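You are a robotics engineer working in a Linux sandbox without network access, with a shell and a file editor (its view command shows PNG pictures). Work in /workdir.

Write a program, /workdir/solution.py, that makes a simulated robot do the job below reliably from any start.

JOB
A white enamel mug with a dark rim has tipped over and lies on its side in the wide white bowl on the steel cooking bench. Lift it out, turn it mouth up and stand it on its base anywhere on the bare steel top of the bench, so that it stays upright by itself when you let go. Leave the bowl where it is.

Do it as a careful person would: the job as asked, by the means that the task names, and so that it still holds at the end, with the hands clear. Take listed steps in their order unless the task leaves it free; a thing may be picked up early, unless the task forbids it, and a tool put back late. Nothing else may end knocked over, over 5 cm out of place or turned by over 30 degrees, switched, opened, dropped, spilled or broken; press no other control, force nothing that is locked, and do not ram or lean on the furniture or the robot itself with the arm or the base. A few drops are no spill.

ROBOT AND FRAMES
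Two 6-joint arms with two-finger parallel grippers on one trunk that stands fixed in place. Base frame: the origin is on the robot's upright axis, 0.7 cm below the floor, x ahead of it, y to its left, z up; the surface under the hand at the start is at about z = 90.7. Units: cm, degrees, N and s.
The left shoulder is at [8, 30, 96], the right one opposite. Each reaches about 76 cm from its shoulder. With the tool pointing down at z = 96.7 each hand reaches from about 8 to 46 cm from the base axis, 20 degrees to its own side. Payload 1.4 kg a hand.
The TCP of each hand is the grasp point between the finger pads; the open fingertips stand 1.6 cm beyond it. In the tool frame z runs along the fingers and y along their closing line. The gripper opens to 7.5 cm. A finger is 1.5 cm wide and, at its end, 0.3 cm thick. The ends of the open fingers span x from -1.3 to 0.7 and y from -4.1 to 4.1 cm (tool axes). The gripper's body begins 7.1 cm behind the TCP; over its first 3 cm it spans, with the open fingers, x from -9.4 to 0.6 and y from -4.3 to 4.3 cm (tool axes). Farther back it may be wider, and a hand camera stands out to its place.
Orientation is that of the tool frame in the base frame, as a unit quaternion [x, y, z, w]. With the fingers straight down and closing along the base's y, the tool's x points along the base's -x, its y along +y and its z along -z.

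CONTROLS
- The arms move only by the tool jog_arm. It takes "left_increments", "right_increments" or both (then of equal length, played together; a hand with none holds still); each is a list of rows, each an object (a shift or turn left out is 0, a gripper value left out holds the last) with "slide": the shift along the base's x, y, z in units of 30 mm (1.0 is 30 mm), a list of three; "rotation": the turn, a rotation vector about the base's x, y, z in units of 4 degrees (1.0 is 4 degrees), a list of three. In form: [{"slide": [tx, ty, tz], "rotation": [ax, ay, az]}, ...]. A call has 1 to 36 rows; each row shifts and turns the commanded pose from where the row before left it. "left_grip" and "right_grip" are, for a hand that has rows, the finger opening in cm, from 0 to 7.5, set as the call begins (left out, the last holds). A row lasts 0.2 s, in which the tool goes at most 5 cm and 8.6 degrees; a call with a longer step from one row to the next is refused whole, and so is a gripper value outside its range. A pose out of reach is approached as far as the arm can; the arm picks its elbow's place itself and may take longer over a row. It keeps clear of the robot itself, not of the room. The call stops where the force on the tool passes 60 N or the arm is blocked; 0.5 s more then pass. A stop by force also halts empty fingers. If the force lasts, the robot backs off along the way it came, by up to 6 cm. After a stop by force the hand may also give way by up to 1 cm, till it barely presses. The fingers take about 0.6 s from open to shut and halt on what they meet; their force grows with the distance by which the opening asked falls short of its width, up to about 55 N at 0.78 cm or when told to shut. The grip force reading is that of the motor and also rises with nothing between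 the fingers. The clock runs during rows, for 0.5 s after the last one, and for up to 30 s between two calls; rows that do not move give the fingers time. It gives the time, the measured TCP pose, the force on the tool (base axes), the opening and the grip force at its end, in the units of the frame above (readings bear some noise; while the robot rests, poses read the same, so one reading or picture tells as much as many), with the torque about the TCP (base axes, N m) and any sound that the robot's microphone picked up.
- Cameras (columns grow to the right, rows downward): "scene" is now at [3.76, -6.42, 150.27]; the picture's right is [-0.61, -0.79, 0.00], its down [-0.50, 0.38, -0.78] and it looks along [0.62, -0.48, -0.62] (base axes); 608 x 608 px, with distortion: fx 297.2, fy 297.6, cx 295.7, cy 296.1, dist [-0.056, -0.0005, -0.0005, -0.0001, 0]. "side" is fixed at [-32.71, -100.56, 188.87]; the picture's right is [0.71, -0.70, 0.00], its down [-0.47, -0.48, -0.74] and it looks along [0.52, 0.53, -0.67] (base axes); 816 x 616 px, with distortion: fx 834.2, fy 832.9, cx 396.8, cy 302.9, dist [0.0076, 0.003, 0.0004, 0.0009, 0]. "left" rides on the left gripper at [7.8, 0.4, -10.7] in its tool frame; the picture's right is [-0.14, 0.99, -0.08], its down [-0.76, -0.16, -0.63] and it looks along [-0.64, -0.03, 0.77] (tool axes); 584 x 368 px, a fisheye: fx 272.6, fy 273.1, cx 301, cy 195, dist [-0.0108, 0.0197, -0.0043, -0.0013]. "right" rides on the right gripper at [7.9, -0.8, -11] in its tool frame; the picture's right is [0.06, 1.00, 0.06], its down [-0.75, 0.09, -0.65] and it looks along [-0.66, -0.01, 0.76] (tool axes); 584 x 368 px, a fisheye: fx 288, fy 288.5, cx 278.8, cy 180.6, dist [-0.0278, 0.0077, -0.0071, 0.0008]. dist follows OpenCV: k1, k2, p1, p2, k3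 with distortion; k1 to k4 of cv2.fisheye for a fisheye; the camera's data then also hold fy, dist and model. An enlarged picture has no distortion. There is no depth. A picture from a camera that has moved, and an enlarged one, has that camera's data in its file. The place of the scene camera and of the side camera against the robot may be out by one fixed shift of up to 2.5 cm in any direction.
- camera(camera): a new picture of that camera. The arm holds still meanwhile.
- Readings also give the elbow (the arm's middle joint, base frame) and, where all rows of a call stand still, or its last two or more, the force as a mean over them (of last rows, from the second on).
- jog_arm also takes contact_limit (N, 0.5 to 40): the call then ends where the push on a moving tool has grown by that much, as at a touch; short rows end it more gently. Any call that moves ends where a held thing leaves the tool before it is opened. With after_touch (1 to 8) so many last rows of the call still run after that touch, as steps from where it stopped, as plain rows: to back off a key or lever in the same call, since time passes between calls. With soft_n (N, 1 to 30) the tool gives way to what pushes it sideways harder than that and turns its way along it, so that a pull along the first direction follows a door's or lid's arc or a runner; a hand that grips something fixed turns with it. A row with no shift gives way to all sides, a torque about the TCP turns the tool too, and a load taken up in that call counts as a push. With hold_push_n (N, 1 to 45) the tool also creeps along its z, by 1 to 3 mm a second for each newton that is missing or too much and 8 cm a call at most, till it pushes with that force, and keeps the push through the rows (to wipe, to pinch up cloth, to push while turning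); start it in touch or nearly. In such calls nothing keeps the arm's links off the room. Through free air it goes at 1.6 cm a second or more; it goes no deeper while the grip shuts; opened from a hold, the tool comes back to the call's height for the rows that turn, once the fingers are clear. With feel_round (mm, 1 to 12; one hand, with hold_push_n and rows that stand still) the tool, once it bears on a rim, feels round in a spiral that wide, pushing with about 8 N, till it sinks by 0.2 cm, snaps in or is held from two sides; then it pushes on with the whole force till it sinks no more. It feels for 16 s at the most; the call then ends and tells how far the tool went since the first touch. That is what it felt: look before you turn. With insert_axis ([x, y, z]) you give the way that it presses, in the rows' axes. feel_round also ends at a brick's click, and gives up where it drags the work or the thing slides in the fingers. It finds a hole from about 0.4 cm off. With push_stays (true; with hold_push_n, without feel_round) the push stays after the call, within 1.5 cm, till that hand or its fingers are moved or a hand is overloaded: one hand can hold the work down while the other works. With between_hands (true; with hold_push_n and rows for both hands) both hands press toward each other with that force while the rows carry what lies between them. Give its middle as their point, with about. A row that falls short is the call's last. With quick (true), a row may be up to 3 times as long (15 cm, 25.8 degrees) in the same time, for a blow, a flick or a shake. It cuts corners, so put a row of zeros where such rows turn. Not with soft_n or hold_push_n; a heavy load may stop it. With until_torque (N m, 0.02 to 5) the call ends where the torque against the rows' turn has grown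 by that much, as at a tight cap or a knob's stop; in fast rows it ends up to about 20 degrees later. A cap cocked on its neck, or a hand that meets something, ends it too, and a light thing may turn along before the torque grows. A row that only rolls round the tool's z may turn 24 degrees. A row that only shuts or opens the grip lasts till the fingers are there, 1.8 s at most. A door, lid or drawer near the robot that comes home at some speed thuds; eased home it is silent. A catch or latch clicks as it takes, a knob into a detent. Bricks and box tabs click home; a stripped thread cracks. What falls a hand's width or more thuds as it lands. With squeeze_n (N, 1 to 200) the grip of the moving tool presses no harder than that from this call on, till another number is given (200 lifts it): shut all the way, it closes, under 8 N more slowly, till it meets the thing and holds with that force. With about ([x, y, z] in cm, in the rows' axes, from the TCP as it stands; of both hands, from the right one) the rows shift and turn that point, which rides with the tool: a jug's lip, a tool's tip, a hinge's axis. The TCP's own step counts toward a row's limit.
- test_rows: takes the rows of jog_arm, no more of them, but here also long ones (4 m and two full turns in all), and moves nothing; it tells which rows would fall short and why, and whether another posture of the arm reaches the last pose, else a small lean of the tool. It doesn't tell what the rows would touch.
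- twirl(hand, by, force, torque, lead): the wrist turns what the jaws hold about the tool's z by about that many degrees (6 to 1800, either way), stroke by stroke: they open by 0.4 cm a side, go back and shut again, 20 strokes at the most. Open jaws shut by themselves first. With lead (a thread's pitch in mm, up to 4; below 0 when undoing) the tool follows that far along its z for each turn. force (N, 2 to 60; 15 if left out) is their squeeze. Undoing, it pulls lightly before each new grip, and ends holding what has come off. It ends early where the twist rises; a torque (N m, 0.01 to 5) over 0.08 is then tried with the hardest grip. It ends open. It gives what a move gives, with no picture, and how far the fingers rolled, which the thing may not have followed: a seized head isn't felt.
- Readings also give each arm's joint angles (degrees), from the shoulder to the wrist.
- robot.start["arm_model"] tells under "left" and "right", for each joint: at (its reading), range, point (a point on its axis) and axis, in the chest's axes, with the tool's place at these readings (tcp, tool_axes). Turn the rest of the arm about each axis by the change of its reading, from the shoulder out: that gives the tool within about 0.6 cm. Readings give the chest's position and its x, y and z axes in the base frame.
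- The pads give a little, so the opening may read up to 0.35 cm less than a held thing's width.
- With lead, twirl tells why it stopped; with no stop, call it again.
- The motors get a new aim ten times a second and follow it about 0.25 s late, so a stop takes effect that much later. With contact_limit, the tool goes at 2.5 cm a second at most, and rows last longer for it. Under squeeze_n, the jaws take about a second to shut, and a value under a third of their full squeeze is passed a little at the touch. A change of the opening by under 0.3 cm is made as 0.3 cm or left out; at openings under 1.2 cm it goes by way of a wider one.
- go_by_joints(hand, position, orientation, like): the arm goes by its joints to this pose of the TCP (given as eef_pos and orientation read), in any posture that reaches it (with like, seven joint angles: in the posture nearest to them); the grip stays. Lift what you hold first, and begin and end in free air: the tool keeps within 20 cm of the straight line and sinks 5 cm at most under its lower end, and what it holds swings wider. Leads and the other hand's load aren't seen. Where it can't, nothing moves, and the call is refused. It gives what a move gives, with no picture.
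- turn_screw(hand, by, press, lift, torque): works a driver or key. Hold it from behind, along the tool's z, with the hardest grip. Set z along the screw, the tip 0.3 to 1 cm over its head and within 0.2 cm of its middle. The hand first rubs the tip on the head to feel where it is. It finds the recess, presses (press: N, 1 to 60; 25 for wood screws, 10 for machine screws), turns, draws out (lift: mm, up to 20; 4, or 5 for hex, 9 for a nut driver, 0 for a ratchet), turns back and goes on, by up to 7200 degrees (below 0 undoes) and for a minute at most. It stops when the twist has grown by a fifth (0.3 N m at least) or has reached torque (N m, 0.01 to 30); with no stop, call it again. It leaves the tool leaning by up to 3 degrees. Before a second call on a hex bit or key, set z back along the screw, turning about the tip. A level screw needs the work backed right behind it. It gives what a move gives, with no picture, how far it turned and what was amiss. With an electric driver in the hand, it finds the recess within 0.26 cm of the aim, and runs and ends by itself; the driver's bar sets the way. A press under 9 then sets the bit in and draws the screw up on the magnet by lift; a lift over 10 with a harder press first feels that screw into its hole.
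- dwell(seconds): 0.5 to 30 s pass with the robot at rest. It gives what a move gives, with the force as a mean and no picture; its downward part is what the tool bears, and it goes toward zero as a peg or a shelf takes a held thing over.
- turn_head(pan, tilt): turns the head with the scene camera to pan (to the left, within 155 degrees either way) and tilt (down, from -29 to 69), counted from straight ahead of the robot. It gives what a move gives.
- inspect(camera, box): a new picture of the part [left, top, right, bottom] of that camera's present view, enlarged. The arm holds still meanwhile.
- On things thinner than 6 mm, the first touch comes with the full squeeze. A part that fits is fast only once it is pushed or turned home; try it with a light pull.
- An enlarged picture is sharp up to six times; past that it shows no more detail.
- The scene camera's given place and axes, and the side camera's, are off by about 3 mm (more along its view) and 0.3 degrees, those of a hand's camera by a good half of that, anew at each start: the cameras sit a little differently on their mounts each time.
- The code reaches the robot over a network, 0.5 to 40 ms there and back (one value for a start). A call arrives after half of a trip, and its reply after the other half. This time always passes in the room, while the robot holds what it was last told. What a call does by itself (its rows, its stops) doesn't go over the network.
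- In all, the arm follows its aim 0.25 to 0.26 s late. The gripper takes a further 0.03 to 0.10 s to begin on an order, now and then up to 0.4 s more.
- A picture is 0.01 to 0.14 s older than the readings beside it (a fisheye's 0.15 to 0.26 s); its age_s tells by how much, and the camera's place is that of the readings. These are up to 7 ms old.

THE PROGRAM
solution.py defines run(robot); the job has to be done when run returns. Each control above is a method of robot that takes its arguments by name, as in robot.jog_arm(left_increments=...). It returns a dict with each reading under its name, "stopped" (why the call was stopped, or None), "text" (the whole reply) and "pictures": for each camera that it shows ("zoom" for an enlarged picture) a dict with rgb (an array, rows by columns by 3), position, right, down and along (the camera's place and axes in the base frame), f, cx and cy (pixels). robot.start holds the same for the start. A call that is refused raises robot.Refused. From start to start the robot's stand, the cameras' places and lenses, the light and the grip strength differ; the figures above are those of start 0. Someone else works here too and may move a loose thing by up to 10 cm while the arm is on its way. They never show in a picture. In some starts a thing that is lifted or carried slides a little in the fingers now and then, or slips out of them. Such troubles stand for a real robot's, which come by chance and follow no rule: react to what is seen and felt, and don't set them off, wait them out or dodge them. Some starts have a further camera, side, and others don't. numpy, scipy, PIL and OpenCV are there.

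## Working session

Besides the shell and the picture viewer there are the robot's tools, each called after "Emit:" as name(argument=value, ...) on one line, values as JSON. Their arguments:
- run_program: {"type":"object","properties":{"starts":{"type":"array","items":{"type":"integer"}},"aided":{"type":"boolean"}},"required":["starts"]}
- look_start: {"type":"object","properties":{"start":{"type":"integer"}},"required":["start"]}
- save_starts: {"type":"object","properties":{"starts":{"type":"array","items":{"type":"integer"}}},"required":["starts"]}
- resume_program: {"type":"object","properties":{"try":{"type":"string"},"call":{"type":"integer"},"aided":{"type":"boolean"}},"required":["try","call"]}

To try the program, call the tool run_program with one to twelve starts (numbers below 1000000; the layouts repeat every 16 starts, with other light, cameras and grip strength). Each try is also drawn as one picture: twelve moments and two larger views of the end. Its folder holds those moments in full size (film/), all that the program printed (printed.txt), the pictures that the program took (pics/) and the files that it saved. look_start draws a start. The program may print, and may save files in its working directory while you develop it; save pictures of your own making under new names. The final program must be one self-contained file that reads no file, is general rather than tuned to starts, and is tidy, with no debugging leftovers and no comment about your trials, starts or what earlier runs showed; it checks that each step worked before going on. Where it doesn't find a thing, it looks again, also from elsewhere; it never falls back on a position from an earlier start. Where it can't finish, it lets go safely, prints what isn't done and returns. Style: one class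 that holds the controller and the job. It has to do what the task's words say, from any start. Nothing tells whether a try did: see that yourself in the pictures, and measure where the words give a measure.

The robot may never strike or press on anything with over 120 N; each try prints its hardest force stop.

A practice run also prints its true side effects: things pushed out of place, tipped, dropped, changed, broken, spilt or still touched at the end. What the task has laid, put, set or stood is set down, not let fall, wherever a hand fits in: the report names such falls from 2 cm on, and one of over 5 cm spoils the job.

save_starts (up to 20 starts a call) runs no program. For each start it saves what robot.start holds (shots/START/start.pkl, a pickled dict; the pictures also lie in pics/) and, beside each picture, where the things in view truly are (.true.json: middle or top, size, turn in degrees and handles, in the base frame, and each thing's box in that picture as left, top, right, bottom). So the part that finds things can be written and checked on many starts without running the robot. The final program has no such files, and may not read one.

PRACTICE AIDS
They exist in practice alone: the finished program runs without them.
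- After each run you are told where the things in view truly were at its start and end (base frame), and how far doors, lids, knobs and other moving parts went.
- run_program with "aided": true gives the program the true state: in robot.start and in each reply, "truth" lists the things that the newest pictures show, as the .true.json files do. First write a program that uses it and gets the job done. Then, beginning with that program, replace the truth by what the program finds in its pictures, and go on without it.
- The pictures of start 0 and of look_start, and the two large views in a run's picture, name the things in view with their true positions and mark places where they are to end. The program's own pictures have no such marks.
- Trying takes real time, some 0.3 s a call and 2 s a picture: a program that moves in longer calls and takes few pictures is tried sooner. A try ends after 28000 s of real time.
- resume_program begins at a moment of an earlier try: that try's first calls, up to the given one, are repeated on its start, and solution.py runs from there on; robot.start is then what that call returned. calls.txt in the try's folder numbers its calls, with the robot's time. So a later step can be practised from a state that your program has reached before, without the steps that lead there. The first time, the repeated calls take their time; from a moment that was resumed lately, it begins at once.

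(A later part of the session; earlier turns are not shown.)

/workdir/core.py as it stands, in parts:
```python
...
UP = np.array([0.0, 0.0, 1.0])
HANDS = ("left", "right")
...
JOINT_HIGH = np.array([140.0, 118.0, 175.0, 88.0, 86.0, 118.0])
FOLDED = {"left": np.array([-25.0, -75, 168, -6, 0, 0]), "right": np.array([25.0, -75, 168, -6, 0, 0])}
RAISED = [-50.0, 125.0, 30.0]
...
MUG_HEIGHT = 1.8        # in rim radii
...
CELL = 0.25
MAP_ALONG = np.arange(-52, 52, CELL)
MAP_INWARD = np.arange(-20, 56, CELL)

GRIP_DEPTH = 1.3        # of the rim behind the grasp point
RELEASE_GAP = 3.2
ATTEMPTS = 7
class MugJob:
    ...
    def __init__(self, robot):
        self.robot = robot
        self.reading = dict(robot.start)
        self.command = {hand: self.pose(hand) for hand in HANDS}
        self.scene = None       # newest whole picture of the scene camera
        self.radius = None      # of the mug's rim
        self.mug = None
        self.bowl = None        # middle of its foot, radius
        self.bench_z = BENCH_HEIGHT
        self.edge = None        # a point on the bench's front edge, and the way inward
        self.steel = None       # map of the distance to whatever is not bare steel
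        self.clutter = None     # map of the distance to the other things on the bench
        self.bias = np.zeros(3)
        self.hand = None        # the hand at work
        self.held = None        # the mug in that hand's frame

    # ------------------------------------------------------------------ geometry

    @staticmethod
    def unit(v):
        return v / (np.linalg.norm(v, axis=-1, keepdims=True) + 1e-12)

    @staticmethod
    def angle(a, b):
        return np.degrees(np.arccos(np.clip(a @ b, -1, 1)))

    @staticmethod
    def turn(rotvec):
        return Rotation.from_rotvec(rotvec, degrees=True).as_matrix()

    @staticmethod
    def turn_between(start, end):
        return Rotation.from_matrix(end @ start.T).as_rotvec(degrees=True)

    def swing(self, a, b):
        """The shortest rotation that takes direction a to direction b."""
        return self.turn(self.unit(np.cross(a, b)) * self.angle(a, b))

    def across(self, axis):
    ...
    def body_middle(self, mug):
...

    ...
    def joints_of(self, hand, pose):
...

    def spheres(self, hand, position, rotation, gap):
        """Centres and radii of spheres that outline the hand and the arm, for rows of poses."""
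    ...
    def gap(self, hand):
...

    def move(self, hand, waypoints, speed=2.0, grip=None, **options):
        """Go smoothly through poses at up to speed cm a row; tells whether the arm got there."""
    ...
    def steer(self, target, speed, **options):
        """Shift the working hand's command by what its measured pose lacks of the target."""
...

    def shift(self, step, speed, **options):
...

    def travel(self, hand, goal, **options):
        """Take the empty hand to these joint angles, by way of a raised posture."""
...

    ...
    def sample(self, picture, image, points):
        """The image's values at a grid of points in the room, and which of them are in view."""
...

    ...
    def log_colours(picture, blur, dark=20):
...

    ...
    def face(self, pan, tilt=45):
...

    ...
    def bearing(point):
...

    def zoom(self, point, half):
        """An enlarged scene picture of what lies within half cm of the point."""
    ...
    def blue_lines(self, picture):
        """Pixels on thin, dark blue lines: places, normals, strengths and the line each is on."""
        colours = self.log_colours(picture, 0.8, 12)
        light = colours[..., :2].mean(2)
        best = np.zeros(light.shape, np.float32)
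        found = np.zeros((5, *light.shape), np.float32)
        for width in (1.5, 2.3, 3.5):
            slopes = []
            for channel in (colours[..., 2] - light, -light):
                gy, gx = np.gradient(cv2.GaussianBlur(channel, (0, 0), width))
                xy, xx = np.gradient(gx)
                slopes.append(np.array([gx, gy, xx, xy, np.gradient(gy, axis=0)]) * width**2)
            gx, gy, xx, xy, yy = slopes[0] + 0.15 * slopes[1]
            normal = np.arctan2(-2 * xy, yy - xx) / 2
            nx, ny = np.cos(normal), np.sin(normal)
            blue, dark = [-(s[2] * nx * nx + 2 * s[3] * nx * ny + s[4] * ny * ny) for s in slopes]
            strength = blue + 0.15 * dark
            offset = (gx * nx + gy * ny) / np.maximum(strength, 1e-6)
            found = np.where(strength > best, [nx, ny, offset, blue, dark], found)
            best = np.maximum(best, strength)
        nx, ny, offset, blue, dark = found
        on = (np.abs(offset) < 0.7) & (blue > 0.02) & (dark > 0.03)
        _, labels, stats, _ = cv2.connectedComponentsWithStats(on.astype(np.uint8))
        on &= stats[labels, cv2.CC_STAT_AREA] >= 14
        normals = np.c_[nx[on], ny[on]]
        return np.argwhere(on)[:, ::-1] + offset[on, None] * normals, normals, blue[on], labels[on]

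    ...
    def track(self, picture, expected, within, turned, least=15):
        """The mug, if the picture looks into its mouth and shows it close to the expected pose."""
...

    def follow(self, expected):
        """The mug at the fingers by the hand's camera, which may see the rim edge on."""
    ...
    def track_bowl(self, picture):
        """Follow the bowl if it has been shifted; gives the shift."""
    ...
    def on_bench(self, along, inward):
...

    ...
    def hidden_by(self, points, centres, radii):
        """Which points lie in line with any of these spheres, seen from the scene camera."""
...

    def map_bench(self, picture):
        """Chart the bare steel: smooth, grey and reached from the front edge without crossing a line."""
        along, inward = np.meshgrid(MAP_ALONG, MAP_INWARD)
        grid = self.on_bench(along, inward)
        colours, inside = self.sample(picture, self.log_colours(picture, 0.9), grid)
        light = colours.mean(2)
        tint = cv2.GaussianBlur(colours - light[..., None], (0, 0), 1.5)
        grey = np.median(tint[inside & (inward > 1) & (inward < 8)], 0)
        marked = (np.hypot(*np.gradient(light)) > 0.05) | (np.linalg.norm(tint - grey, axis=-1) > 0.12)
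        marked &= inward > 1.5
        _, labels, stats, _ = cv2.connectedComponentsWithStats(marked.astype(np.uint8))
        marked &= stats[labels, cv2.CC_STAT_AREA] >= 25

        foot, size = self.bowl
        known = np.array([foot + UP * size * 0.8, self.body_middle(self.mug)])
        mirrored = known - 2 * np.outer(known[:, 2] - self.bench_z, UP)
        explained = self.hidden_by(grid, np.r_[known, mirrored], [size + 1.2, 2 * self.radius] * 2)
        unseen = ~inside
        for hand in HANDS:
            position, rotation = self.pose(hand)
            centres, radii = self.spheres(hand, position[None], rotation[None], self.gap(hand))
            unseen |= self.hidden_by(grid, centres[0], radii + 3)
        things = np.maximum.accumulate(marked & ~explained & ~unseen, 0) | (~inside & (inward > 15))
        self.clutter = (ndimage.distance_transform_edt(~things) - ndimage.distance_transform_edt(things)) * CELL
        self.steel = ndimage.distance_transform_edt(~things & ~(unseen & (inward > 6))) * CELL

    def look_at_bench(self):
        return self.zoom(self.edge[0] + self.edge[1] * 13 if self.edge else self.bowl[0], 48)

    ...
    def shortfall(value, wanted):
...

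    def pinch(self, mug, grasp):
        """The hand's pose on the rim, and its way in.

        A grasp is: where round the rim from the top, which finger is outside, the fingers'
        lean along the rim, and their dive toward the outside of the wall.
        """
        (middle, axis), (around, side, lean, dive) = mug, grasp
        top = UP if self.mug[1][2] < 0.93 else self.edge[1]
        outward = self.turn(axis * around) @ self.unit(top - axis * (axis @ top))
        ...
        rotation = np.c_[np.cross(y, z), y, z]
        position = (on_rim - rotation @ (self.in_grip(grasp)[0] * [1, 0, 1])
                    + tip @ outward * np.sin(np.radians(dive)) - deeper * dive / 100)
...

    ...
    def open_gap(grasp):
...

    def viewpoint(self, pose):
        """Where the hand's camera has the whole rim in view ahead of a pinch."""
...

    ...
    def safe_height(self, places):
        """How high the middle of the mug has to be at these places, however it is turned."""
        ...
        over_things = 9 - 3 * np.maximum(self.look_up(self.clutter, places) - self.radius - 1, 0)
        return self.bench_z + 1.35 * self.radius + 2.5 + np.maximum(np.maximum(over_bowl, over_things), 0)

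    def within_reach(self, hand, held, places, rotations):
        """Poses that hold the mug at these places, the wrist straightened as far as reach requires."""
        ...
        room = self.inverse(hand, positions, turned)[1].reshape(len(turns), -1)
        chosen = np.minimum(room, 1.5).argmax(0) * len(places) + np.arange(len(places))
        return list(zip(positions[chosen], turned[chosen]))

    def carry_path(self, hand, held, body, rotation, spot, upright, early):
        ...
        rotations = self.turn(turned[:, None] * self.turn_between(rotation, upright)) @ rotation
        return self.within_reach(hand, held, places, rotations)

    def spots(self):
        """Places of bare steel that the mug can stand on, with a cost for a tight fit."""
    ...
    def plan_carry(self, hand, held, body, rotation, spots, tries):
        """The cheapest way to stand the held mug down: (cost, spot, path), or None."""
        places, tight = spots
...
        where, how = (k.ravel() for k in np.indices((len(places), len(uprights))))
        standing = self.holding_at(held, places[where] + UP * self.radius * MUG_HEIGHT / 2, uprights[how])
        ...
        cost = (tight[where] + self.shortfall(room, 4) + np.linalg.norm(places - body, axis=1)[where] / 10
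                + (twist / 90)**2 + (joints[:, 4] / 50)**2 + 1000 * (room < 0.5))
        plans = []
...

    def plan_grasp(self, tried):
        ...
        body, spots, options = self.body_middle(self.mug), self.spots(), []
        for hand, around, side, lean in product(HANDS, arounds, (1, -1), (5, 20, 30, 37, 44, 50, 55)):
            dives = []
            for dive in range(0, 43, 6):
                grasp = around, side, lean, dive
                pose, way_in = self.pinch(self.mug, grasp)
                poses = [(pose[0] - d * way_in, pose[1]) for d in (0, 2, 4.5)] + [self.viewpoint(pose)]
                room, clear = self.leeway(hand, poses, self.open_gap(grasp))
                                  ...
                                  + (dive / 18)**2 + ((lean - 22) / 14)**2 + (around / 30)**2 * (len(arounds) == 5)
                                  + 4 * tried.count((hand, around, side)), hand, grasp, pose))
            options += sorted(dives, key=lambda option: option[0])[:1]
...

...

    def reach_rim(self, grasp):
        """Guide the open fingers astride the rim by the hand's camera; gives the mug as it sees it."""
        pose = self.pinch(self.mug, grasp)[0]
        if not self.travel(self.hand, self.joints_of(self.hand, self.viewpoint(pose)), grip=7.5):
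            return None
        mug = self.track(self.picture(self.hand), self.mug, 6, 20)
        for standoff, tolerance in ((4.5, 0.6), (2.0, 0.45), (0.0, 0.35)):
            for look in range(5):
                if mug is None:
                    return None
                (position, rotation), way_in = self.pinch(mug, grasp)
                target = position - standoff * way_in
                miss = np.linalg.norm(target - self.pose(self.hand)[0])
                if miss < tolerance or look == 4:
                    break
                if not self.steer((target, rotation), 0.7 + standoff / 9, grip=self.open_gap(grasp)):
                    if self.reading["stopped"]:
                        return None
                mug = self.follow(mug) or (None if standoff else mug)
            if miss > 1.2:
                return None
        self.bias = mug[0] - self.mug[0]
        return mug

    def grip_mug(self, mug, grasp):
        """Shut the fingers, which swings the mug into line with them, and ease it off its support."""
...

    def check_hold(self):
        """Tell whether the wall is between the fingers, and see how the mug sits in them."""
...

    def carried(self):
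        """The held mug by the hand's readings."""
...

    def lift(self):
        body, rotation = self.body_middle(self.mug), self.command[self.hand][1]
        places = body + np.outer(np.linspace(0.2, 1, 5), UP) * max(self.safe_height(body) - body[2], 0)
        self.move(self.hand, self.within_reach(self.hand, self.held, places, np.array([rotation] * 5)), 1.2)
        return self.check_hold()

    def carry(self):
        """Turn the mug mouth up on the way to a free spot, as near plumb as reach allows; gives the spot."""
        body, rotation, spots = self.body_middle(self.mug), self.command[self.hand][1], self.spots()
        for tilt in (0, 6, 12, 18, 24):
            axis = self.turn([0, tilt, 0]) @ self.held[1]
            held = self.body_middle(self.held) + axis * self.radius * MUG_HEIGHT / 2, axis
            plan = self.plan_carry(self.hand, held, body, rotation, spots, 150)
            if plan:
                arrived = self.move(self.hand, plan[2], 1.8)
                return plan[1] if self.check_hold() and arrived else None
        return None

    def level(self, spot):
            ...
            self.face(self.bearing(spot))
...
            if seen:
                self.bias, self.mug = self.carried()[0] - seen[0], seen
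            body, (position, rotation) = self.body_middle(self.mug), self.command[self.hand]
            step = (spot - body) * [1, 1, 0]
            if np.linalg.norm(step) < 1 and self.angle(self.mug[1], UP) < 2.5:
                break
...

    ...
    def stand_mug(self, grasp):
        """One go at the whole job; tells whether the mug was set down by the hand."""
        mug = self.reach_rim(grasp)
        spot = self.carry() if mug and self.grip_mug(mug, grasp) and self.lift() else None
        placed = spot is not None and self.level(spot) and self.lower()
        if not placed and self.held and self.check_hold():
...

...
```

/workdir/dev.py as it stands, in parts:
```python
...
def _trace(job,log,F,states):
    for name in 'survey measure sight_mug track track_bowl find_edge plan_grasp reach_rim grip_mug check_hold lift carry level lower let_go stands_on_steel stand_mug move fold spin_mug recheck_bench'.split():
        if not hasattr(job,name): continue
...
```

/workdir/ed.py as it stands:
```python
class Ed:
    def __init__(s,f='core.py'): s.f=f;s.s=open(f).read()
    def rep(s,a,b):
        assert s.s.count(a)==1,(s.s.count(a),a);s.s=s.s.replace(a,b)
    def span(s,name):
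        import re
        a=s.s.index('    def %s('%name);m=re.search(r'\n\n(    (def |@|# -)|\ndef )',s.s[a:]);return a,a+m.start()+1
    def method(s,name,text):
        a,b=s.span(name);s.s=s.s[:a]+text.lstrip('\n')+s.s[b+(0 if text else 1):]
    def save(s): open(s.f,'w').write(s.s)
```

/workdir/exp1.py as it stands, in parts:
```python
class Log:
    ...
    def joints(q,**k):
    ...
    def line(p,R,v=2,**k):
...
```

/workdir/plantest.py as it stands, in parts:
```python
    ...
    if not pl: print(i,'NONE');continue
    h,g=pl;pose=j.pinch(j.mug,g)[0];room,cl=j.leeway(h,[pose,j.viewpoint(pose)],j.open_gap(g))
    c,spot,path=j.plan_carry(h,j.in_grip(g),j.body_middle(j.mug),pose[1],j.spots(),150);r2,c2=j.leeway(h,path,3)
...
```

View /workdir/tmp/show.png

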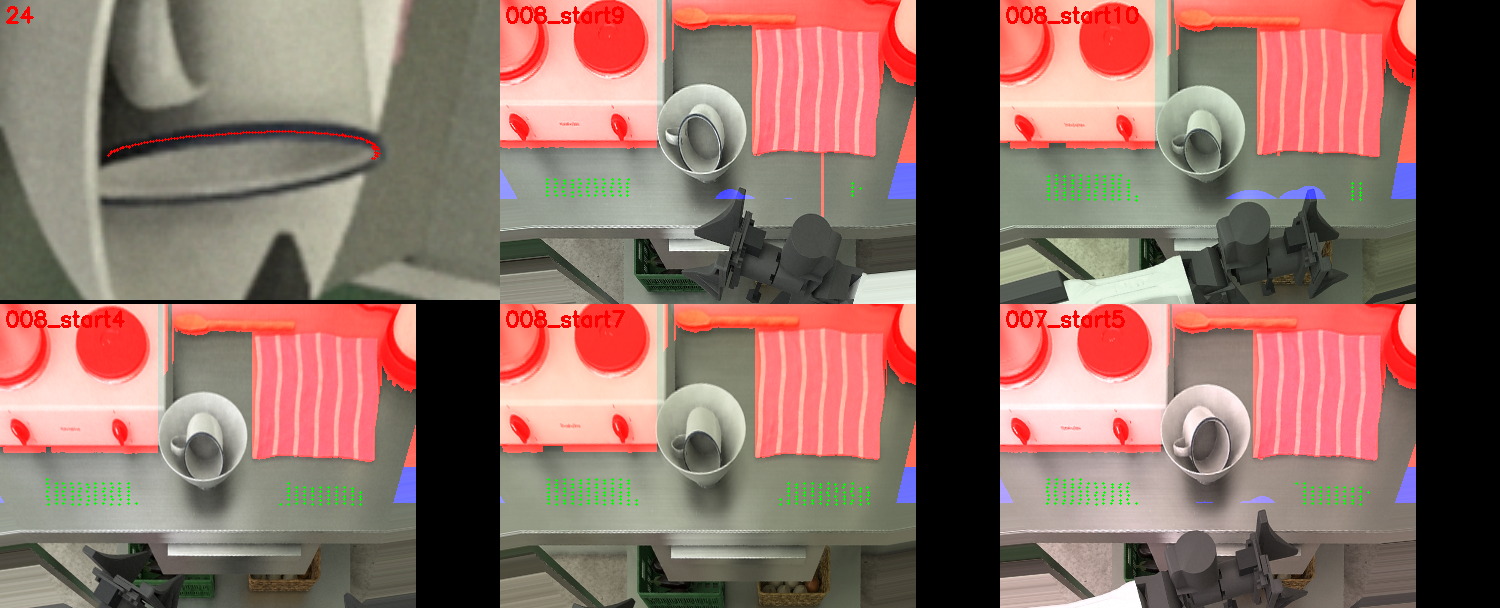

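```bash
cd /workdir && cp core.py tmp/core_v2.py && python3 - <<'EOF'
import sys;sys.path.insert(0,'/workdir')
from ed import Ed
e=Ed()
e.rep('''        on = (np.abs(offset) < 0.7) & (blue > 0.02) & (dark > 0.03)
        _, labels, stats, _ = cv2.connectedComponentsWithStats(on.astype(np.uint8))
        on &= stats[labels, cv2.CC_STAT_AREA] >= 14
''','''        on = (np.abs(offset) < 0.7) & (blue > np.clip(0.02 - 0.1 * dark, 0.004, None)) & (dark > 0.03)
        count, labels, stats, _ = cv2.connectedComponentsWithStats(on.astype(np.uint8))
        plainly_blue = np.bincount(labels[on & (blue > 0.014)], minlength=count)
        on &= (stats[labels, cv2.CC_STAT_AREA] >= 14) & (plainly_blue[labels] >= 8)
''')
e.rep('[-25.0, -75, 168, -6, 0, 0]','[-38.0, -75, 168, -6, 0, 0]');e.rep('[25.0, -75, 168, -6, 0, 0]','[38.0, -75, 168, -6, 0, 0]')
e.rep('GRIP_DEPTH = 1.3        # of the rim behind the grasp point\n','')
e.rep('''        self.steel = None  ''','''        self.marks = False      # map of the outlines of things
        self.unseen = True      # map of what no picture has shown
        self.steel = None  ''')
e.rep('''        self.hand = None  ''','''        self.sag = 1.0          # how far the loaded hand hangs below its command
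        self.hand = None  ''')
e.method('map_bench','''
    def map_bench(self, picture):
        """Chart the bare steel: smooth, grey and reached from the front edge without crossing a line."""
        along, inward = np.meshgrid(MAP_ALONG, MAP_INWARD)
        grid = self.on_bench(along, inward)
        colours, inside = self.sample(picture, self.log_colours(picture, 0.9), grid)
        foot, size = self.bowl
        known = np.array([foot + UP * size * 0.8, self.body_middle(self.mug)])
        mirrored = known - 2 * np.outer(known[:, 2] - self.bench_z, UP)
        explained = self.hidden_by(grid, np.r_[known, mirrored], [size + 1.2, 2.3 * self.radius] * 2)
        unseen = ~inside
        for hand in HANDS:
            position, rotation = self.pose(hand)
            centres, radii = self.spheres(hand, position[None], rotation[None], self.gap(hand))
            unseen |= self.hidden_by(grid, centres[0], radii + 4)

        light = colours.mean(2)
        tint = cv2.GaussianBlur(colours - light[..., None], (0, 0), 1.5)
        grey = np.median(tint[inside & (inward > 1) & (inward < 8)], 0)
        marks = (np.hypot(*np.gradient(light)) > 0.05) | (np.linalg.norm(tint - grey, axis=-1) > 0.12)
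        marks = np.where(explained | unseen, self.marks, marks & (inward > 1.5))
        _, labels, stats, _ = cv2.connectedComponentsWithStats(marks.astype(np.uint8))
        self.marks = marks & (stats[labels, cv2.CC_STAT_AREA] >= 25)
        self.unseen &= unseen
        things = np.maximum.accumulate(self.marks, 0) | (self.unseen & (inward > 15))
        self.clutter = (ndimage.distance_transform_edt(~things) - ndimage.distance_transform_edt(things)) * CELL
        self.steel = ndimage.distance_transform_edt(~things & ~(self.unseen & (inward > 9))) * CELL
''')
e.rep('''        lean along the rim, and their dive toward the outside of the wall.''','''        lean along the rim, their dive toward the outside of the wall, and how deep they go.''')
e.rep('(around, side, lean, dive) = mug, grasp','(around, side, lean, dive, _) = mug, grasp')
e.rep('(self.in_grip(grasp)[0] * [1, 0, 1])','self.pinch_point(grasp)')
e.method('in_grip','''
    @staticmethod
    def pinch_point(grasp):
        """The middle of the line along which the rim crosses the fingers, in the hand's frame."""
        _, _, lean, _, depth = grasp
        return np.array([lean / 110 - 0.35 - depth / 4, 0, -depth])

    def in_grip(self, grasp):
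        """Where a grasp leaves the mug in the hand's frame; the thick rim tips it a little."""
        _, side, lean, _, _ = grasp
        tipped = self.turn([0, lean, 0]) @ self.turn([-6 * side, 0, 0])
        return self.pinch_point(grasp) - tipped[:, 1] * side * (self.radius - 0.4), -tipped[:, 2]
''')
e.method('viewpoint','''
    def viewpoint(self, grasp):
        """Where the hand's camera looks into the mouth ahead of a pinch."""
        around, side, lean, dive, _ = grasp
        position, rotation = self.pinch(self.mug, (around, side, min(lean, 35), dive, 1.0))[0]
        return position - 9.5 * rotation[:, 2] + 2 * UP, rotation
''')
e.rep("return self.bench_z + 1.35 * self.radius + 2.5 + np.maximum(np.maximum(over_bowl, over_things), 0)","return self.bench_z + 1.35 * self.radius + 1.8 + self.sag + np.maximum(over_bowl, over_things).clip(0)")
e.rep("def within_reach(self, hand, held, places, rotations):","def within_reach(self, hand, held, places, rotations, spare):")
e.rep("np.minimum(room, 1.5).argmax(0)","np.minimum(room, spare).argmax(0)")
e.rep("return self.within_reach(hand, held, places, rotations)","return self.within_reach(hand, held, places, rotations, 1.2)")
e.rep('''        """The cheapest way to stand the held mug down: (cost, spot, path), or None."""
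        places, tight = spots
        uprights = self.turn(np.outer(np.arange(-140, 141, 10), UP)) @ self.swing(rotation @ held[1], UP) @ rotation
''','''        """The cheapest way to stand the held mug down, (cost, spot, path), or None.

        At the end of its reach the arm may have to set the mug on its base with a slight tilt.
        """
        places, tight = spots
        headings, tilts = self.turn(np.outer(np.arange(-140, 141, 10), UP)), np.arange(0, 25, 6)
        uprights = np.concatenate([headings @ self.swing(rotation @ self.turn([0, tilt, 0]) @ held[1], UP) @ rotation
                                   for tilt in tilts])
''')
e.rep('''+ (twist / 90)**2 + (joints[:, 4] / 50)**2 + 1000 * (room < 0.5))''','''+ (twist / 90)**2 + (joints[:, 4] / 50)**2 + (tilts[how // len(headings)] / 4)**2
                + 1000 * (room < 0.5))''')
e.rep('''        for hand, around, side, lean in product(HANDS, arounds, (1, -1), (5, 20, 30, 37, 44, 50, 55)):
            dives = []
            for dive in range(0, 43, 6):
                grasp = around, side, lean, dive
''','''        for hand, around, side, lean in product(HANDS, arounds, (1, -1), (5, 20, 30, 37, 44, 50)):
            dives = []
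            for dive, depth in product(range(0, 43, 6), (1.2, 2.0)):
                grasp = around, side, lean, dive, depth
''')
e.rep("+ [self.viewpoint(pose)]","+ [self.viewpoint(grasp)]")
e.rep('''                                  + 4 * tried.count(''','''                                  + 2 * self.shortfall(depth, 2.4) + self.shortfall(40, lean) / 36
                                  + 4 * tried.count(''')
e.method('reach_rim','''
    def reach_rim(self, grasp):
        """Guide the open fingers astride the rim by the hand's camera; tells whether they got there."""
        if not self.travel(self.hand, self.joints_of(self.hand, self.viewpoint(grasp)), grip=7.5):
            return False
        mug = self.track(self.picture(self.hand), self.mug, 6, 20)
        for standoff, tolerance, moves in ((4.5, 0.6, 4), (2.0, 0.45, 3), (0.0, 0.4, 2)):
            for look in range(moves + 1):
                if mug is None:
                    return False
                pose, way_in = self.pinch(mug, grasp)
                if standoff > 4:
                    rotation = pose[1]
                target = pose[0] - standoff * way_in
                miss = np.linalg.norm(target - self.pose(self.hand)[0])
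                if miss < tolerance or look == moves:
                    break
                self.steer((target, rotation), 0.7 + standoff / 9, grip=self.open_gap(grasp))
                mug = None if self.reading["stopped"] else self.follow(mug)
            if miss > 1.2:
                return False
        self.bias = mug[0] - self.mug[0]
        return True
''')
e.method('grip_mug','''
    def grip_mug(self, grasp):
        self.shift(np.zeros(3), 1, grip=0)
        self.held = self.in_grip(grasp)
        return self.check_hold()
''')
e.method('lift','''
    def lift(self):
        """Raise the mug clear of the bowl, and look whether anything has been moved meanwhile."""
        body, rotation = self.body_middle(self.mug), self.command[self.hand][1]
        places = body + np.outer(np.linspace(0.25, 1, 4), UP) * max(self.safe_height(body) - body[2], 0)
        self.move(self.hand, self.within_reach(self.hand, self.held, places, np.array([rotation] * 4), 0.6), 1.0)
        self.sag = np.clip(self.command[self.hand][0][2] - self.pose(self.hand)[0][2], 1, 3)
        if not self.check_hold():
            return False
        self.face(self.bearing(body))
        self.sight_held()
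        picture = self.look_at_bench()
        self.track_bowl(picture)
        self.map_bench(picture)
        return self.check_hold()
''')
e.rep('''    def carried(self):''','''    def sight_held(self):
        """Correct the held mug's pose and the bias by the scene camera, where it has a view."""
        seen = self.track(self.zoom(self.mug[0], 13), self.mug, 8, 30, 17)
        if seen:
            self.bias, self.mug = self.carried()[0] - seen[0], seen

    def carried(self):''')
e.method('carry','''
    def carry(self):
        """Turn the mug mouth up on the way to a free spot; gives the spot."""
        plan = self.plan_carry(self.hand, self.held, self.body_middle(self.mug), self.command[self.hand][1],
                               self.spots(), 400)
        if plan is None:
            return None
        _, spot, path = plan
        arrived = self.move(self.hand, path, 1.8)
        return spot if self.check_hold() and arrived else None
''')
e.rep('''            seen = self.track(self.zoom(self.mug[0], 13), self.mug, 8, 30, 17)
            if seen:
                self.bias, self.mug = self.carried()[0] - seen[0], seen
''','''            self.sight_held()
''')
e.rep('''            step = (spot - body) * [1, 1, 0]
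            if np.linalg.norm(step) < 1 and self.angle(self.mug[1], UP) < 2.5:''','''            step = spot + UP * (self.radius * MUG_HEIGHT / 2 + 3.5) - body
            if np.linalg.norm(step[:2]) < 1 and self.angle(self.mug[1], UP) < 2.5:''')
e.rep('''        mug = self.reach_rim(grasp)
        spot = self.carry() if mug and self.grip_mug(mug, grasp) and self.lift() else None
''','''        spot = self.carry() if self.reach_rim(grasp) and self.grip_mug(grasp) and self.lift() else None
''')
e.rep("        self.bias = np.zeros(3)\n        arounds","        self.bias, self.sag = np.zeros(3), 1.0\n        arounds")
e.save()
EOF
sed -i 's/j.viewpoint(pose)/j.viewpoint(g)/' plantest.py; sed -i "s/sight_mug track track_bowl/sight_mug track follow track_bowl/" dev.py
python3 plantest.py 0 1 2 3 4 5 7 8 10 11 19 23 35 39; cat core.py dev.py > solution.py; sed -i 's/^for d in .*/for d in ():/' t1.py; python3 t1.py 2>&1 | sed 's/array//g'
```

```text
0 right (15, -1, 30, 24, 2.0) room [13.3 10.4] clr 2.2 q [ 24.  23. -58.] carry 4.4 u 22 v 9 room 3.3/8.0 clr 4.2 [ 56. -19. -23.] 2s
1 left (-15, 1, 37, 24, 2.0) room [5.8 7.2] clr 2.3 q [25.  2. 78.] carry 7.7 u -22 v 8 room 1.2/2.7 clr 8.8 [52.  2. -7.] 2s
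2 left (-15, 1, 37, 42, 2.0) room [4.2 4.4] clr 1.8 q [34. -5. 67.] carry 6.3 u -22 v 10 room 1.2/3.2 clr 8.5 [ 51.  -5. -16.] 2s
3 left (0, 1, 44, 12, 2.0) room [2. 6.] clr 1.5 q [22. 44. 90.] carry 17.2 u -22 v 8 room 1.2/1.3 clr 9.0 [ 41. -10. -16.] 3s
4 left (-15, 1, 37, 18, 2.0) room [6.8 6.4] clr 1.9 q [10. 14. 91.] carry 5.6 u -22 v 9 room 2.6/5.9 clr 8.0 [45.  5. -3.] 2s
5 left (-15, 1, 37, 12, 2.0) room [9.3 9.7] clr 2.5 q [ 8.  1. 81.] carry 4.6 u 22 v 9 room 4.1/8.9 clr 3.8 [44.  4. -5.] 2s
7 left (-15, 1, 44, 24, 1.2) room [3.1 5.5] clr 1.1 q [26. 26. 96.] carry 10.3 u -22 v 8 room 1.3/2.6 clr 9.1 [37.  1. -7.] 2s
8 left (15, -1, 37, 24, 2.0) room [4.4 3.4] clr 2.2 q [  29.  -25. -100.] carry 6.9 u -22 v 9 room 1.2/3.2 clr 5.1 [ 55. -16. -12.] 2s
10 left (0, -1, 20, 30, 2.0) room [7.2 5.1] clr 2.1 q [ 19. -19. -89.] carry 5.9 u -28 v 9 room 2.6/5.0 clr 4.8 [66. -7. -2.] 2s
11 left (0, 1, 37, 0, 2.0) room [7.7 6.6] clr 2.2 q [-10.  33.  87.] carry 6.0 u -24 v 10 room 2.9/2.9 clr 8.5 [ 52.  -1. -11.] 3s
19 left (0, 1, 44, 12, 2.0) room [3.2 7.5] clr 1.6 q [14. 33. 82.] carry 16.8 u -22 v 8 room 1.3/1.3 clr 9.0 [ 41.  -9. -16.] 3s
23 left (0, 1, 20, 30, 2.0) room [7.  5.3] clr 2.1 q [20. 20. 90.] carry 5.5 u 22 v 9 room 1.9/5.8 clr 5.0 [ 65.  -0. -18.] 2s
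35 left (0, 1, 50, 18, 2.0) room [2.4 5.6] clr 1.8 q [15. 28. 72.] carry 11.3 u -22 v 8 room 1.2/2.7 clr 8.2 [ 29.  -4. -10.] 2s
39 left (0, 1, 44, 18, 2.0) room [3.4 6.9] clr 0.8 q [16. 41. 88.] carry 10.8 u -22 v 8 room 1.3/2.8 clr 8.8 [ 36.  -3. -11.] 2s
(([69.68,  9.33, 98.12]), ([-0.92,  0.2 ,  0.33])) [((([66.99,  9.84, 97.86]), ([ 0.96,  0.06, -0.26])), 25), ((([66.7 ,  9.88, 97.96]), ([-0.88,  0.26,  0.4 ])), 26)]
(([69.68,  9.33, 98.12]), ([-0.92,  0.2 ,  0.33])) [((([67.49, 10.39, 98.01]), ([ 0.97,  0.08, -0.24])), 25), ((([67.17, 10.42, 98.12]), ([-0.88,  0.26,  0.39])), 24)]
```

Emit:
run_program(starts=[3,7,16,17,18,19,21,22,23,24], aided=true)

```text
start 3: the program ran to its end; ended at 143 s after 130 calls; force stops 0; side effects: none; picture: runs/009_start3/film.png
truly, at the start (base frame, cm): enamel mug middle [71.6, 9.1, 96.8], turned 74.0 degrees; cooking bench top top [88.6, -1.7, 90.7], turned -96.0 degrees; noodle bowl middle [70.9, 7.7, 94.9], turned -5.0 degrees; right hot plate heat dial middle [78.7, 25.9, 95.0], turned to 210.0 degrees (shut 210.0, open 0.0)
truly, at the end (base frame, cm): enamel mug middle [66.9, 30.1, 94.7], turned -135.0 degrees; cooking bench top top [88.6, -1.7, 90.7], turned -96.0 degrees
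truly, parts that move: right hot plate heat dial turns from 210 (shut) to 0 (open) degrees: 210 at the start, 210 to 210 on the way, 210 at the end; cooking bench drawer slides from 0 (shut) to 495 (open) mm: 0 at the start, 0 to 0 on the way, 0 at the end; left hot plate heat dial turns from 210 (shut) to 0 (open) degrees: 210 at the start, 210 to 210 on the way, 210 at the end
The mug stands upright on the bare steel.

start 7: the program ran to its end; ended at 104 s after 96 calls; force stops 0; side effects: none; picture: runs/009_start7/film.png
truly, at the start (base frame, cm): enamel mug middle [71.3, 11.6, 96.3], turned 88.0 degrees; cooking bench top top [89.0, 2.7, 90.8], turned -91.0 degrees; right hot plate heat dial middle [76.7, 29.3, 95.2], turned to 210.0 degrees (shut 210.0, open 0.0); noodle bowl middle [70.9, 10.2, 95.1], turned -5.0 degrees; left hot plate heat dial middle [76.9, 52.3, 95.2], turned to 210.0 degrees (shut 210.0, open 0.0)
truly, at the end (base frame, cm): enamel mug middle [65.9, 31.3, 94.6], turned -143.0 degrees; cooking bench top top [89.0, 2.7, 90.8], turned -91.0 degrees; noodle bowl middle [70.5, 10.3, 95.1], turned -2.0 degrees
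truly, parts that move: right hot plate heat dial turns from 210 (shut) to 0 (open) degrees: 210 at the start, 210 to 210 on the way, 210 at the end; left hot plate heat dial turns from 210 (shut) to 0 (open) degrees: 210 at the start, 210 to 210 on the way, 210 at the end; cooking bench drawer slides from 0 (shut) to 495 (open) mm: 0 at the start, 0 to 0 on the way, 0 at the end
The mug stands upright on the bare steel.

start 16: the program ran to its end; ended at 101 s after 91 calls; force stops 0; side effects: none; picture: runs/009_start16/film.png
truly, at the start (base frame, cm): enamel mug middle [52.0, -42.2, 96.4], turned 41.0 degrees; cooking bench top top [56.6, -61.6, 90.7], turned -139.0 degrees; dish cloth middle [42.3, -75.8, 90.8], its own corners [[44.0, -53.7, 90.8], [21.1, -73.4, 90.9], [40.6, -96.8, 90.8], [63.4, -77.0, 90.8]], 100% lying open; noodle bowl middle [50.7, -42.9, 95.0], turned -48.0 degrees; cooking bench drawer middle [46.3, -49.9, 76.8], slid to 0.0 (shut 0.0, open 49.5); moringa sprig middle [48.0, 68.1, 94.0], turned -48.0 degrees; moringa sprig middle [46.4, 71.7, 94.5], turned -48.0 degrees; arm of the folding stand middle [37.1, 72.2, 82.1], turned to 108.6 degrees (shut 0.0, open 130.0); grey folding stand middle [32.2, 71.3, 77.7], turned -80.0 degrees; moringa sprig middle [51.2, 71.9, 96.0], turned -48.0 degrees; moringa sprig middle [50.1, 72.4, 99.5], turned -48.0 degrees
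truly, at the end (base frame, cm): enamel mug middle [32.6, -54.5, 94.6], turned -42.0 degrees; cooking bench top top [56.6, -61.6, 90.7], turned -139.0 degrees; noodle bowl middle [50.7, -42.9, 95.0], turned -48.0 degrees
truly, parts that move: cooking bench drawer slides from 0 (shut) to 495 (open) mm: 0 at the start, 0 to 0 on the way, 0 at the end; arm of the folding stand turns from 0 (shut) to 130 (open) degrees: 108.6 at the start, 108.6 to 108.6 on the way, 108.6 at the end; right hot plate heat dial turns from 210 (shut) to 0 (open) degrees: 210 at the start, 210 to 210 on the way, 210 at the end; left hot plate heat dial turns from 210 (shut) to 0 (open) degrees: 210 at the start, 210 to 210 on the way, 210 at the end; kettle switch turns from 0 (shut) to 14 (open) degrees: 0 at the start, 0 to 0 on the way, 0 at the end
The mug stands upright on the bare steel.

start 17: the program ran to its end; ended at 103 s after 93 calls; force stops 0; side effects: none; picture: runs/009_start17/film.png
truly, at the start (base frame, cm): enamel mug middle [64.8, 18.5, 95.8], turned 111.0 degrees; cooking bench top top [83.4, 10.2, 90.0], turned -89.0 degrees; noodle bowl middle [65.0, 17.0, 94.3], turned 19.0 degrees; right hot plate heat dial middle [70.5, 36.5, 94.4], turned to 210.0 degrees (shut 210.0, open 0.0); cooking bench drawer middle [67.8, 10.0, 76.1], slid to 0.0 (shut 0.0, open 49.5); left hot plate heat dial middle [70.2, 59.5, 94.4], turned to 210.0 degrees (shut 210.0, open 0.0)
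truly, at the end (base frame, cm): enamel mug middle [60.5, 40.0, 93.9], turned -133.0 degrees; cooking bench top top [83.4, 10.2, 90.0], turned -89.0 degrees; noodle bowl middle [64.8, 17.0, 94.3], turned 19.0 degrees
truly, parts that move: right hot plate heat dial turns from 210 (shut) to 0 (open) degrees: 210 at the start, 210 to 210 on the way, 210 at the end; cooking bench drawer slides from 0 (shut) to 495 (open) mm: 0 at the start, 0 to 0 on the way, 0 at the end; left hot plate heat dial turns from 210 (shut) to 0 (open) degrees: 210 at the start, 210 to 210 on the way, 210 at the end
The mug stands upright on the bare steel.

start 18: the program ran to its end; ended at 106 s after 98 calls; force stops 0; side effects: none; picture: runs/009_start18/film.png
truly, at the start (base frame, cm): enamel mug middle [61.6, 8.8, 95.8], turned 103.0 degrees; cooking bench top top [80.5, -1.3, 90.4], turned -92.0 degrees; right hot plate heat dial middle [68.7, 25.6, 94.8], turned to 210.0 degrees (shut 210.0, open 0.0); noodle bowl middle [61.6, 7.4, 94.7], turned 15.0 degrees; left hot plate heat dial middle [69.4, 48.5, 94.8], turned to 210.0 degrees (shut 210.0, open 0.0); cooking bench drawer middle [64.8, -0.8, 76.5], slid to 0.0 (shut 0.0, open 49.5); dish cloth middle [81.1, -21.4, 90.5], its own corners [[66.1, -5.1, 90.5], [64.9, -35.3, 90.6], [95.2, -37.1, 90.5], [96.3, -6.8, 90.5]], 100% lying open; hot plate middle [83.1, 36.6, 94.7], turned -92.0 degrees
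truly, at the end (base frame, cm): enamel mug middle [58.4, 28.0, 94.1], turned -87.0 degrees; cooking bench top top [80.5, -1.3, 90.4], turned -92.0 degrees; noodle bowl middle [61.6, 7.4, 94.7], turned 15.0 degrees
truly, parts that move: right hot plate heat dial turns from 210 (shut) to 0 (open) degrees: 210 at the start, 210 to 210 on the way, 210 at the end; left hot plate heat dial turns from 210 (shut) to 0 (open) degrees: 210 at the start, 210 to 210 on the way, 210 at the end; cooking bench drawer slides from 0 (shut) to 495 (open) mm: 0 at the start, 0 to 0 on the way, 0 at the end
The mug stands upright on the bare steel.

start 19: the program ran to its end; ended at 107 s after 102 calls; force stops 0; side effects: none; picture: runs/009_start19/film.png
truly, at the start (base frame, cm): enamel mug middle [71.1, 9.2, 96.7], turned 84.0 degrees; cooking bench top top [88.6, -1.7, 90.7], turned -96.0 degrees; noodle bowl middle [70.7, 7.7, 94.9], turned -5.0 degrees; right hot plate heat dial middle [78.7, 25.9, 95.0], turned to 210.0 degrees (shut 210.0, open 0.0)
truly, at the end (base frame, cm): enamel mug middle [66.4, 27.6, 94.7], turned -163.0 degrees; cooking bench top top [88.6, -1.7, 90.7], turned -96.0 degrees
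truly, parts that move: right hot plate heat dial turns from 210 (shut) to 0 (open) degrees: 210 at the start, 210 to 210 on the way, 210 at the end; cooking bench drawer slides from 0 (shut) to 495 (open) mm: 0 at the start, 0 to 0 on the way, 0 at the end; left hot plate heat dial turns from 210 (shut) to 0 (open) degrees: 210 at the start, 210 to 210 on the way, 210 at the end
The mug stands upright on the bare steel.

start 21: the program ran to its end; ended at 97 s after 91 calls; force stops 0; side effects: none; picture: runs/009_start21/film.png
truly, at the start (base frame, cm): enamel mug middle [36.2, 56.7, 97.0], turned 157.0 degrees; cooking bench top top [53.6, 64.4, 90.8], turned -40.0 degrees; right hot plate heat dial middle [25.3, 71.9, 95.2], turned to 210.0 degrees (shut 210.0, open 0.0); noodle bowl middle [37.4, 55.8, 95.1], turned 66.0 degrees; left hot plate heat dial middle [7.7, 86.8, 95.2], turned to 210.0 degrees (shut 210.0, open 0.0); cooking bench drawer middle [43.5, 52.5, 76.9], slid to 0.0 (shut 0.0, open 49.5); hot plate middle [25.6, 90.1, 95.1], turned -40.0 degrees; saucepan middle [9.0, 99.5, 104.2], turned 170.0 degrees
truly, at the end (base frame, cm): enamel mug middle [49.5, 36.6, 94.9], turned -152.0 degrees; cooking bench top top [53.6, 64.4, 90.8], turned -40.0 degrees; noodle bowl middle [37.4, 55.5, 95.1], turned 66.0 degrees
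truly, parts that move: right hot plate heat dial turns from 210 (shut) to 0 (open) degrees: 210 at the start, 210 to 210 on the way, 210 at the end; left hot plate heat dial turns from 210 (shut) to 0 (open) degrees: 210 at the start, 210 to 210 on the way, 210 at the end; cooking bench drawer slides from 0 (shut) to 495 (open) mm: 0 at the start, 0 to 0 on the way, 0 at the end; kettle switch turns from 0 (shut) to 14 (open) degrees: 0 at the start, 0 to 0 on the way, 0 at the end
The mug stands upright on the bare steel.

start 22: the program ran to its end; ended at 109 s after 98 calls; force stops 0; side effects: none; picture: runs/009_start22/film.png
truly, at the start (base frame, cm): enamel mug middle [62.6, 10.2, 96.6], turned 92.0 degrees; cooking bench top top [79.8, 0.4, 90.7], turned -96.0 degrees; right hot plate heat dial middle [69.9, 28.0, 95.0], turned to 210.0 degrees (shut 210.0, open 0.0); noodle bowl middle [62.4, 8.6, 94.9], turned 0.0 degrees; left hot plate heat dial middle [72.2, 50.9, 95.0], turned to 210.0 degrees (shut 210.0, open 0.0); cooking bench drawer middle [64.2, 1.9, 76.7], slid to 0.0 (shut 0.0, open 49.5); dish cloth middle [79.0, -19.7, 90.8], its own corners [[65.2, -2.5, 90.8], [61.8, -32.4, 90.9], [92.0, -36.3, 90.8], [95.2, -6.2, 90.8]], 100% lying open; kettle switch middle [78.2, -50.5, 94.5], turned to 0.0 degrees (shut 0.0, open 14.0)
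truly, at the end (base frame, cm): enamel mug middle [59.9, 29.2, 94.7], turned -139.0 degrees; cooking bench top top [79.8, 0.4, 90.7], turned -96.0 degrees; noodle bowl middle [62.5, 8.5, 94.9], turned -1.0 degrees
truly, parts that move: right hot plate heat dial turns from 210 (shut) to 0 (open) degrees: 210 at the start, 210 to 210 on the way, 210 at the end; left hot plate heat dial turns from 210 (shut) to 0 (open) degrees: 210 at the start, 210 to 210 on the way, 210 at the end; cooking bench drawer slides from 0 (shut) to 495 (open) mm: 0 at the start, 0 to 0 on the way, 0 at the end; kettle switch turns from 0 (shut) to 14 (open) degrees: 0 at the start, 0 to 0 on the way, 0 at the end
The mug stands upright on the bare steel.

start 23: the program ran to its end; ended at 95 s after 87 calls; force stops 0; side effects: none; picture: runs/009_start23/film.png
truly, at the start (base frame, cm): enamel mug middle [35.0, 59.3, 96.3], turned 134.0 degrees; cooking bench top top [54.0, 64.9, 90.8], turned -46.0 degrees; noodle bowl middle [35.6, 58.1, 95.1], turned 45.0 degrees; right hot plate heat dial middle [26.4, 75.0, 95.2], turned to 210.0 degrees (shut 210.0, open 0.0); cooking bench drawer middle [42.8, 53.9, 76.9], slid to 0.0 (shut 0.0, open 49.5); left hot plate heat dial middle [10.3, 91.4, 95.2], turned to 210.0 degrees (shut 210.0, open 0.0); hot plate middle [28.5, 93.1, 95.1], turned -46.0 degrees
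truly, at the end (base frame, cm): enamel mug middle [46.7, 38.3, 94.6], turned -164.0 degrees; cooking bench top top [54.0, 64.9, 90.8], turned -46.0 degrees
truly, parts that move: right hot plate heat dial turns from 210 (shut) to 0 (open) degrees: 210 at the start, 210 to 210 on the way, 210 at the end; cooking bench drawer slides from 0 (shut) to 495 (open) mm: 0 at the start, 0 to 0 on the way, 0 at the end; left hot plate heat dial turns from 210 (shut) to 0 (open) degrees: 210 at the start, 210 to 210 on the way, 210 at the end
The mug stands upright on the bare steel.

start 24: the program ran to its end; ended at 291 s after 251 calls; force stops 0; side effects: none; picture: runs/009_start24/film.png
truly, at the start (base frame, cm): enamel mug middle [62.2, 14.5, 96.1], turned 79.0 degrees; cooking bench top top [80.4, 6.4, 90.6], turned -87.0 degrees; right hot plate heat dial middle [66.5, 32.2, 94.9], turned to 210.0 degrees (shut 210.0, open 0.0); noodle bowl middle [61.6, 13.2, 94.9], turned -13.0 degrees; left hot plate heat dial middle [65.3, 55.1, 94.9], turned to 210.0 degrees (shut 210.0, open 0.0); cooking bench drawer middle [64.8, 5.5, 76.7], slid to 0.0 (shut 0.0, open 49.5); hot plate middle [80.0, 44.4, 94.9], turned -87.0 degrees
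truly, at the end (base frame, cm): enamel mug middle [62.3, 11.5, 96.0], turned 107.0 degrees; cooking bench top top [80.4, 6.4, 90.6], turned -87.0 degrees; noodle bowl middle [62.8, 11.3, 94.9], turned -11.0 degrees
truly, parts that move: right hot plate heat dial turns from 210 (shut) to 0 (open) degrees: 210 at the start, 210 to 210 on the way, 210 at the end; left hot plate heat dial turns from 210 (shut) to 0 (open) degrees: 210 at the start, 210 to 210 on the way, 210 at the end; cooking bench drawer slides from 0 (shut) to 495 (open) mm: 0 at the start, 0 to 0 on the way, 0 at the end
Not done: the mug does not stand on the bare steel.
```

```bash
cd /workdir && python3 summ.py 009
```

```text
009_start3 
   22 (left,(0,1,44,6,2.00)) 32:reach_rim-FAIL 
   52 (left,(0,1,44,6,2.00)) 64:h-2.4/43 75:h-1.8/35 END 130 t142 stands_on_steel True 
009_start7 
   22 (left,(-15,1,44,24,1.20)) 38:h-0.5/52 END 96 t103 stands_on_steel True 
009_start16 
   22 (right,(15,-1,30,24,2.00)) 36:h-1.8/39 END 91 t101 stands_on_steel True 
009_start17 
   22 (left,(-15,1,44,30,2.00)) 36:h-1.4/54 END 93 t102 stands_on_steel True 
009_start18 
   22 (left,(-15,1,37,30,2.00)) 44:h-1.6/51 46:h-0.6/56 52:h2.1/15 55:h2.5/16 END 98 t105 stands_on_steel True 
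009_start19 
   22 (left,(0,1,50,12,2.00)) 36:h-1.7/49 END 102 t106 stands_on_steel True 
009_start21 
   22 (left,(-15,1,30,18,2.00)) 36:h-1.6/38 46:h-1.0/38 52:h-1.4/38 END 91 t96 stands_on_steel True 
009_start22 
   22 (left,(-15,1,44,12,2.00)) 40:h-1.4/53 END 98 t108 stands_on_steel True 
009_start23 
   22 (left,(0,1,20,30,2.00)) 34:h-1.5/26 END 87 t95 stands_on_steel True 
009_start24 
   22 (left,(0,1,37,30,2.00)) 36:h-1.6/45 37:!stopped in row 9 (left hand): the held thing left the tool; the commanded pose is now the  37:lift-FAIL 
   57 (left,(90,1,37,6,2.00)) 67:reach_rim-FAIL 
   87 (left,(120,1,37,12,2.00)) 99:reach_rim-FAIL 
   119 (left,(-30,-1,37,0,2.00)) 131:reach_rim-FAIL 151:bowl[1.00 -0.75 
   151 (left,(-60,-1,37,6,2.00)) 163:reach_rim-FAIL 
   183 (left,(-60,-1,37,18,2.00)) 193:reach_rim-FAIL 
   213 (left,(-60,-1,37,18,2.00)) 231:reach_rim-FAIL 251:stands_on_steel-FAIL END 251 t291 stands_on_steel False 
```

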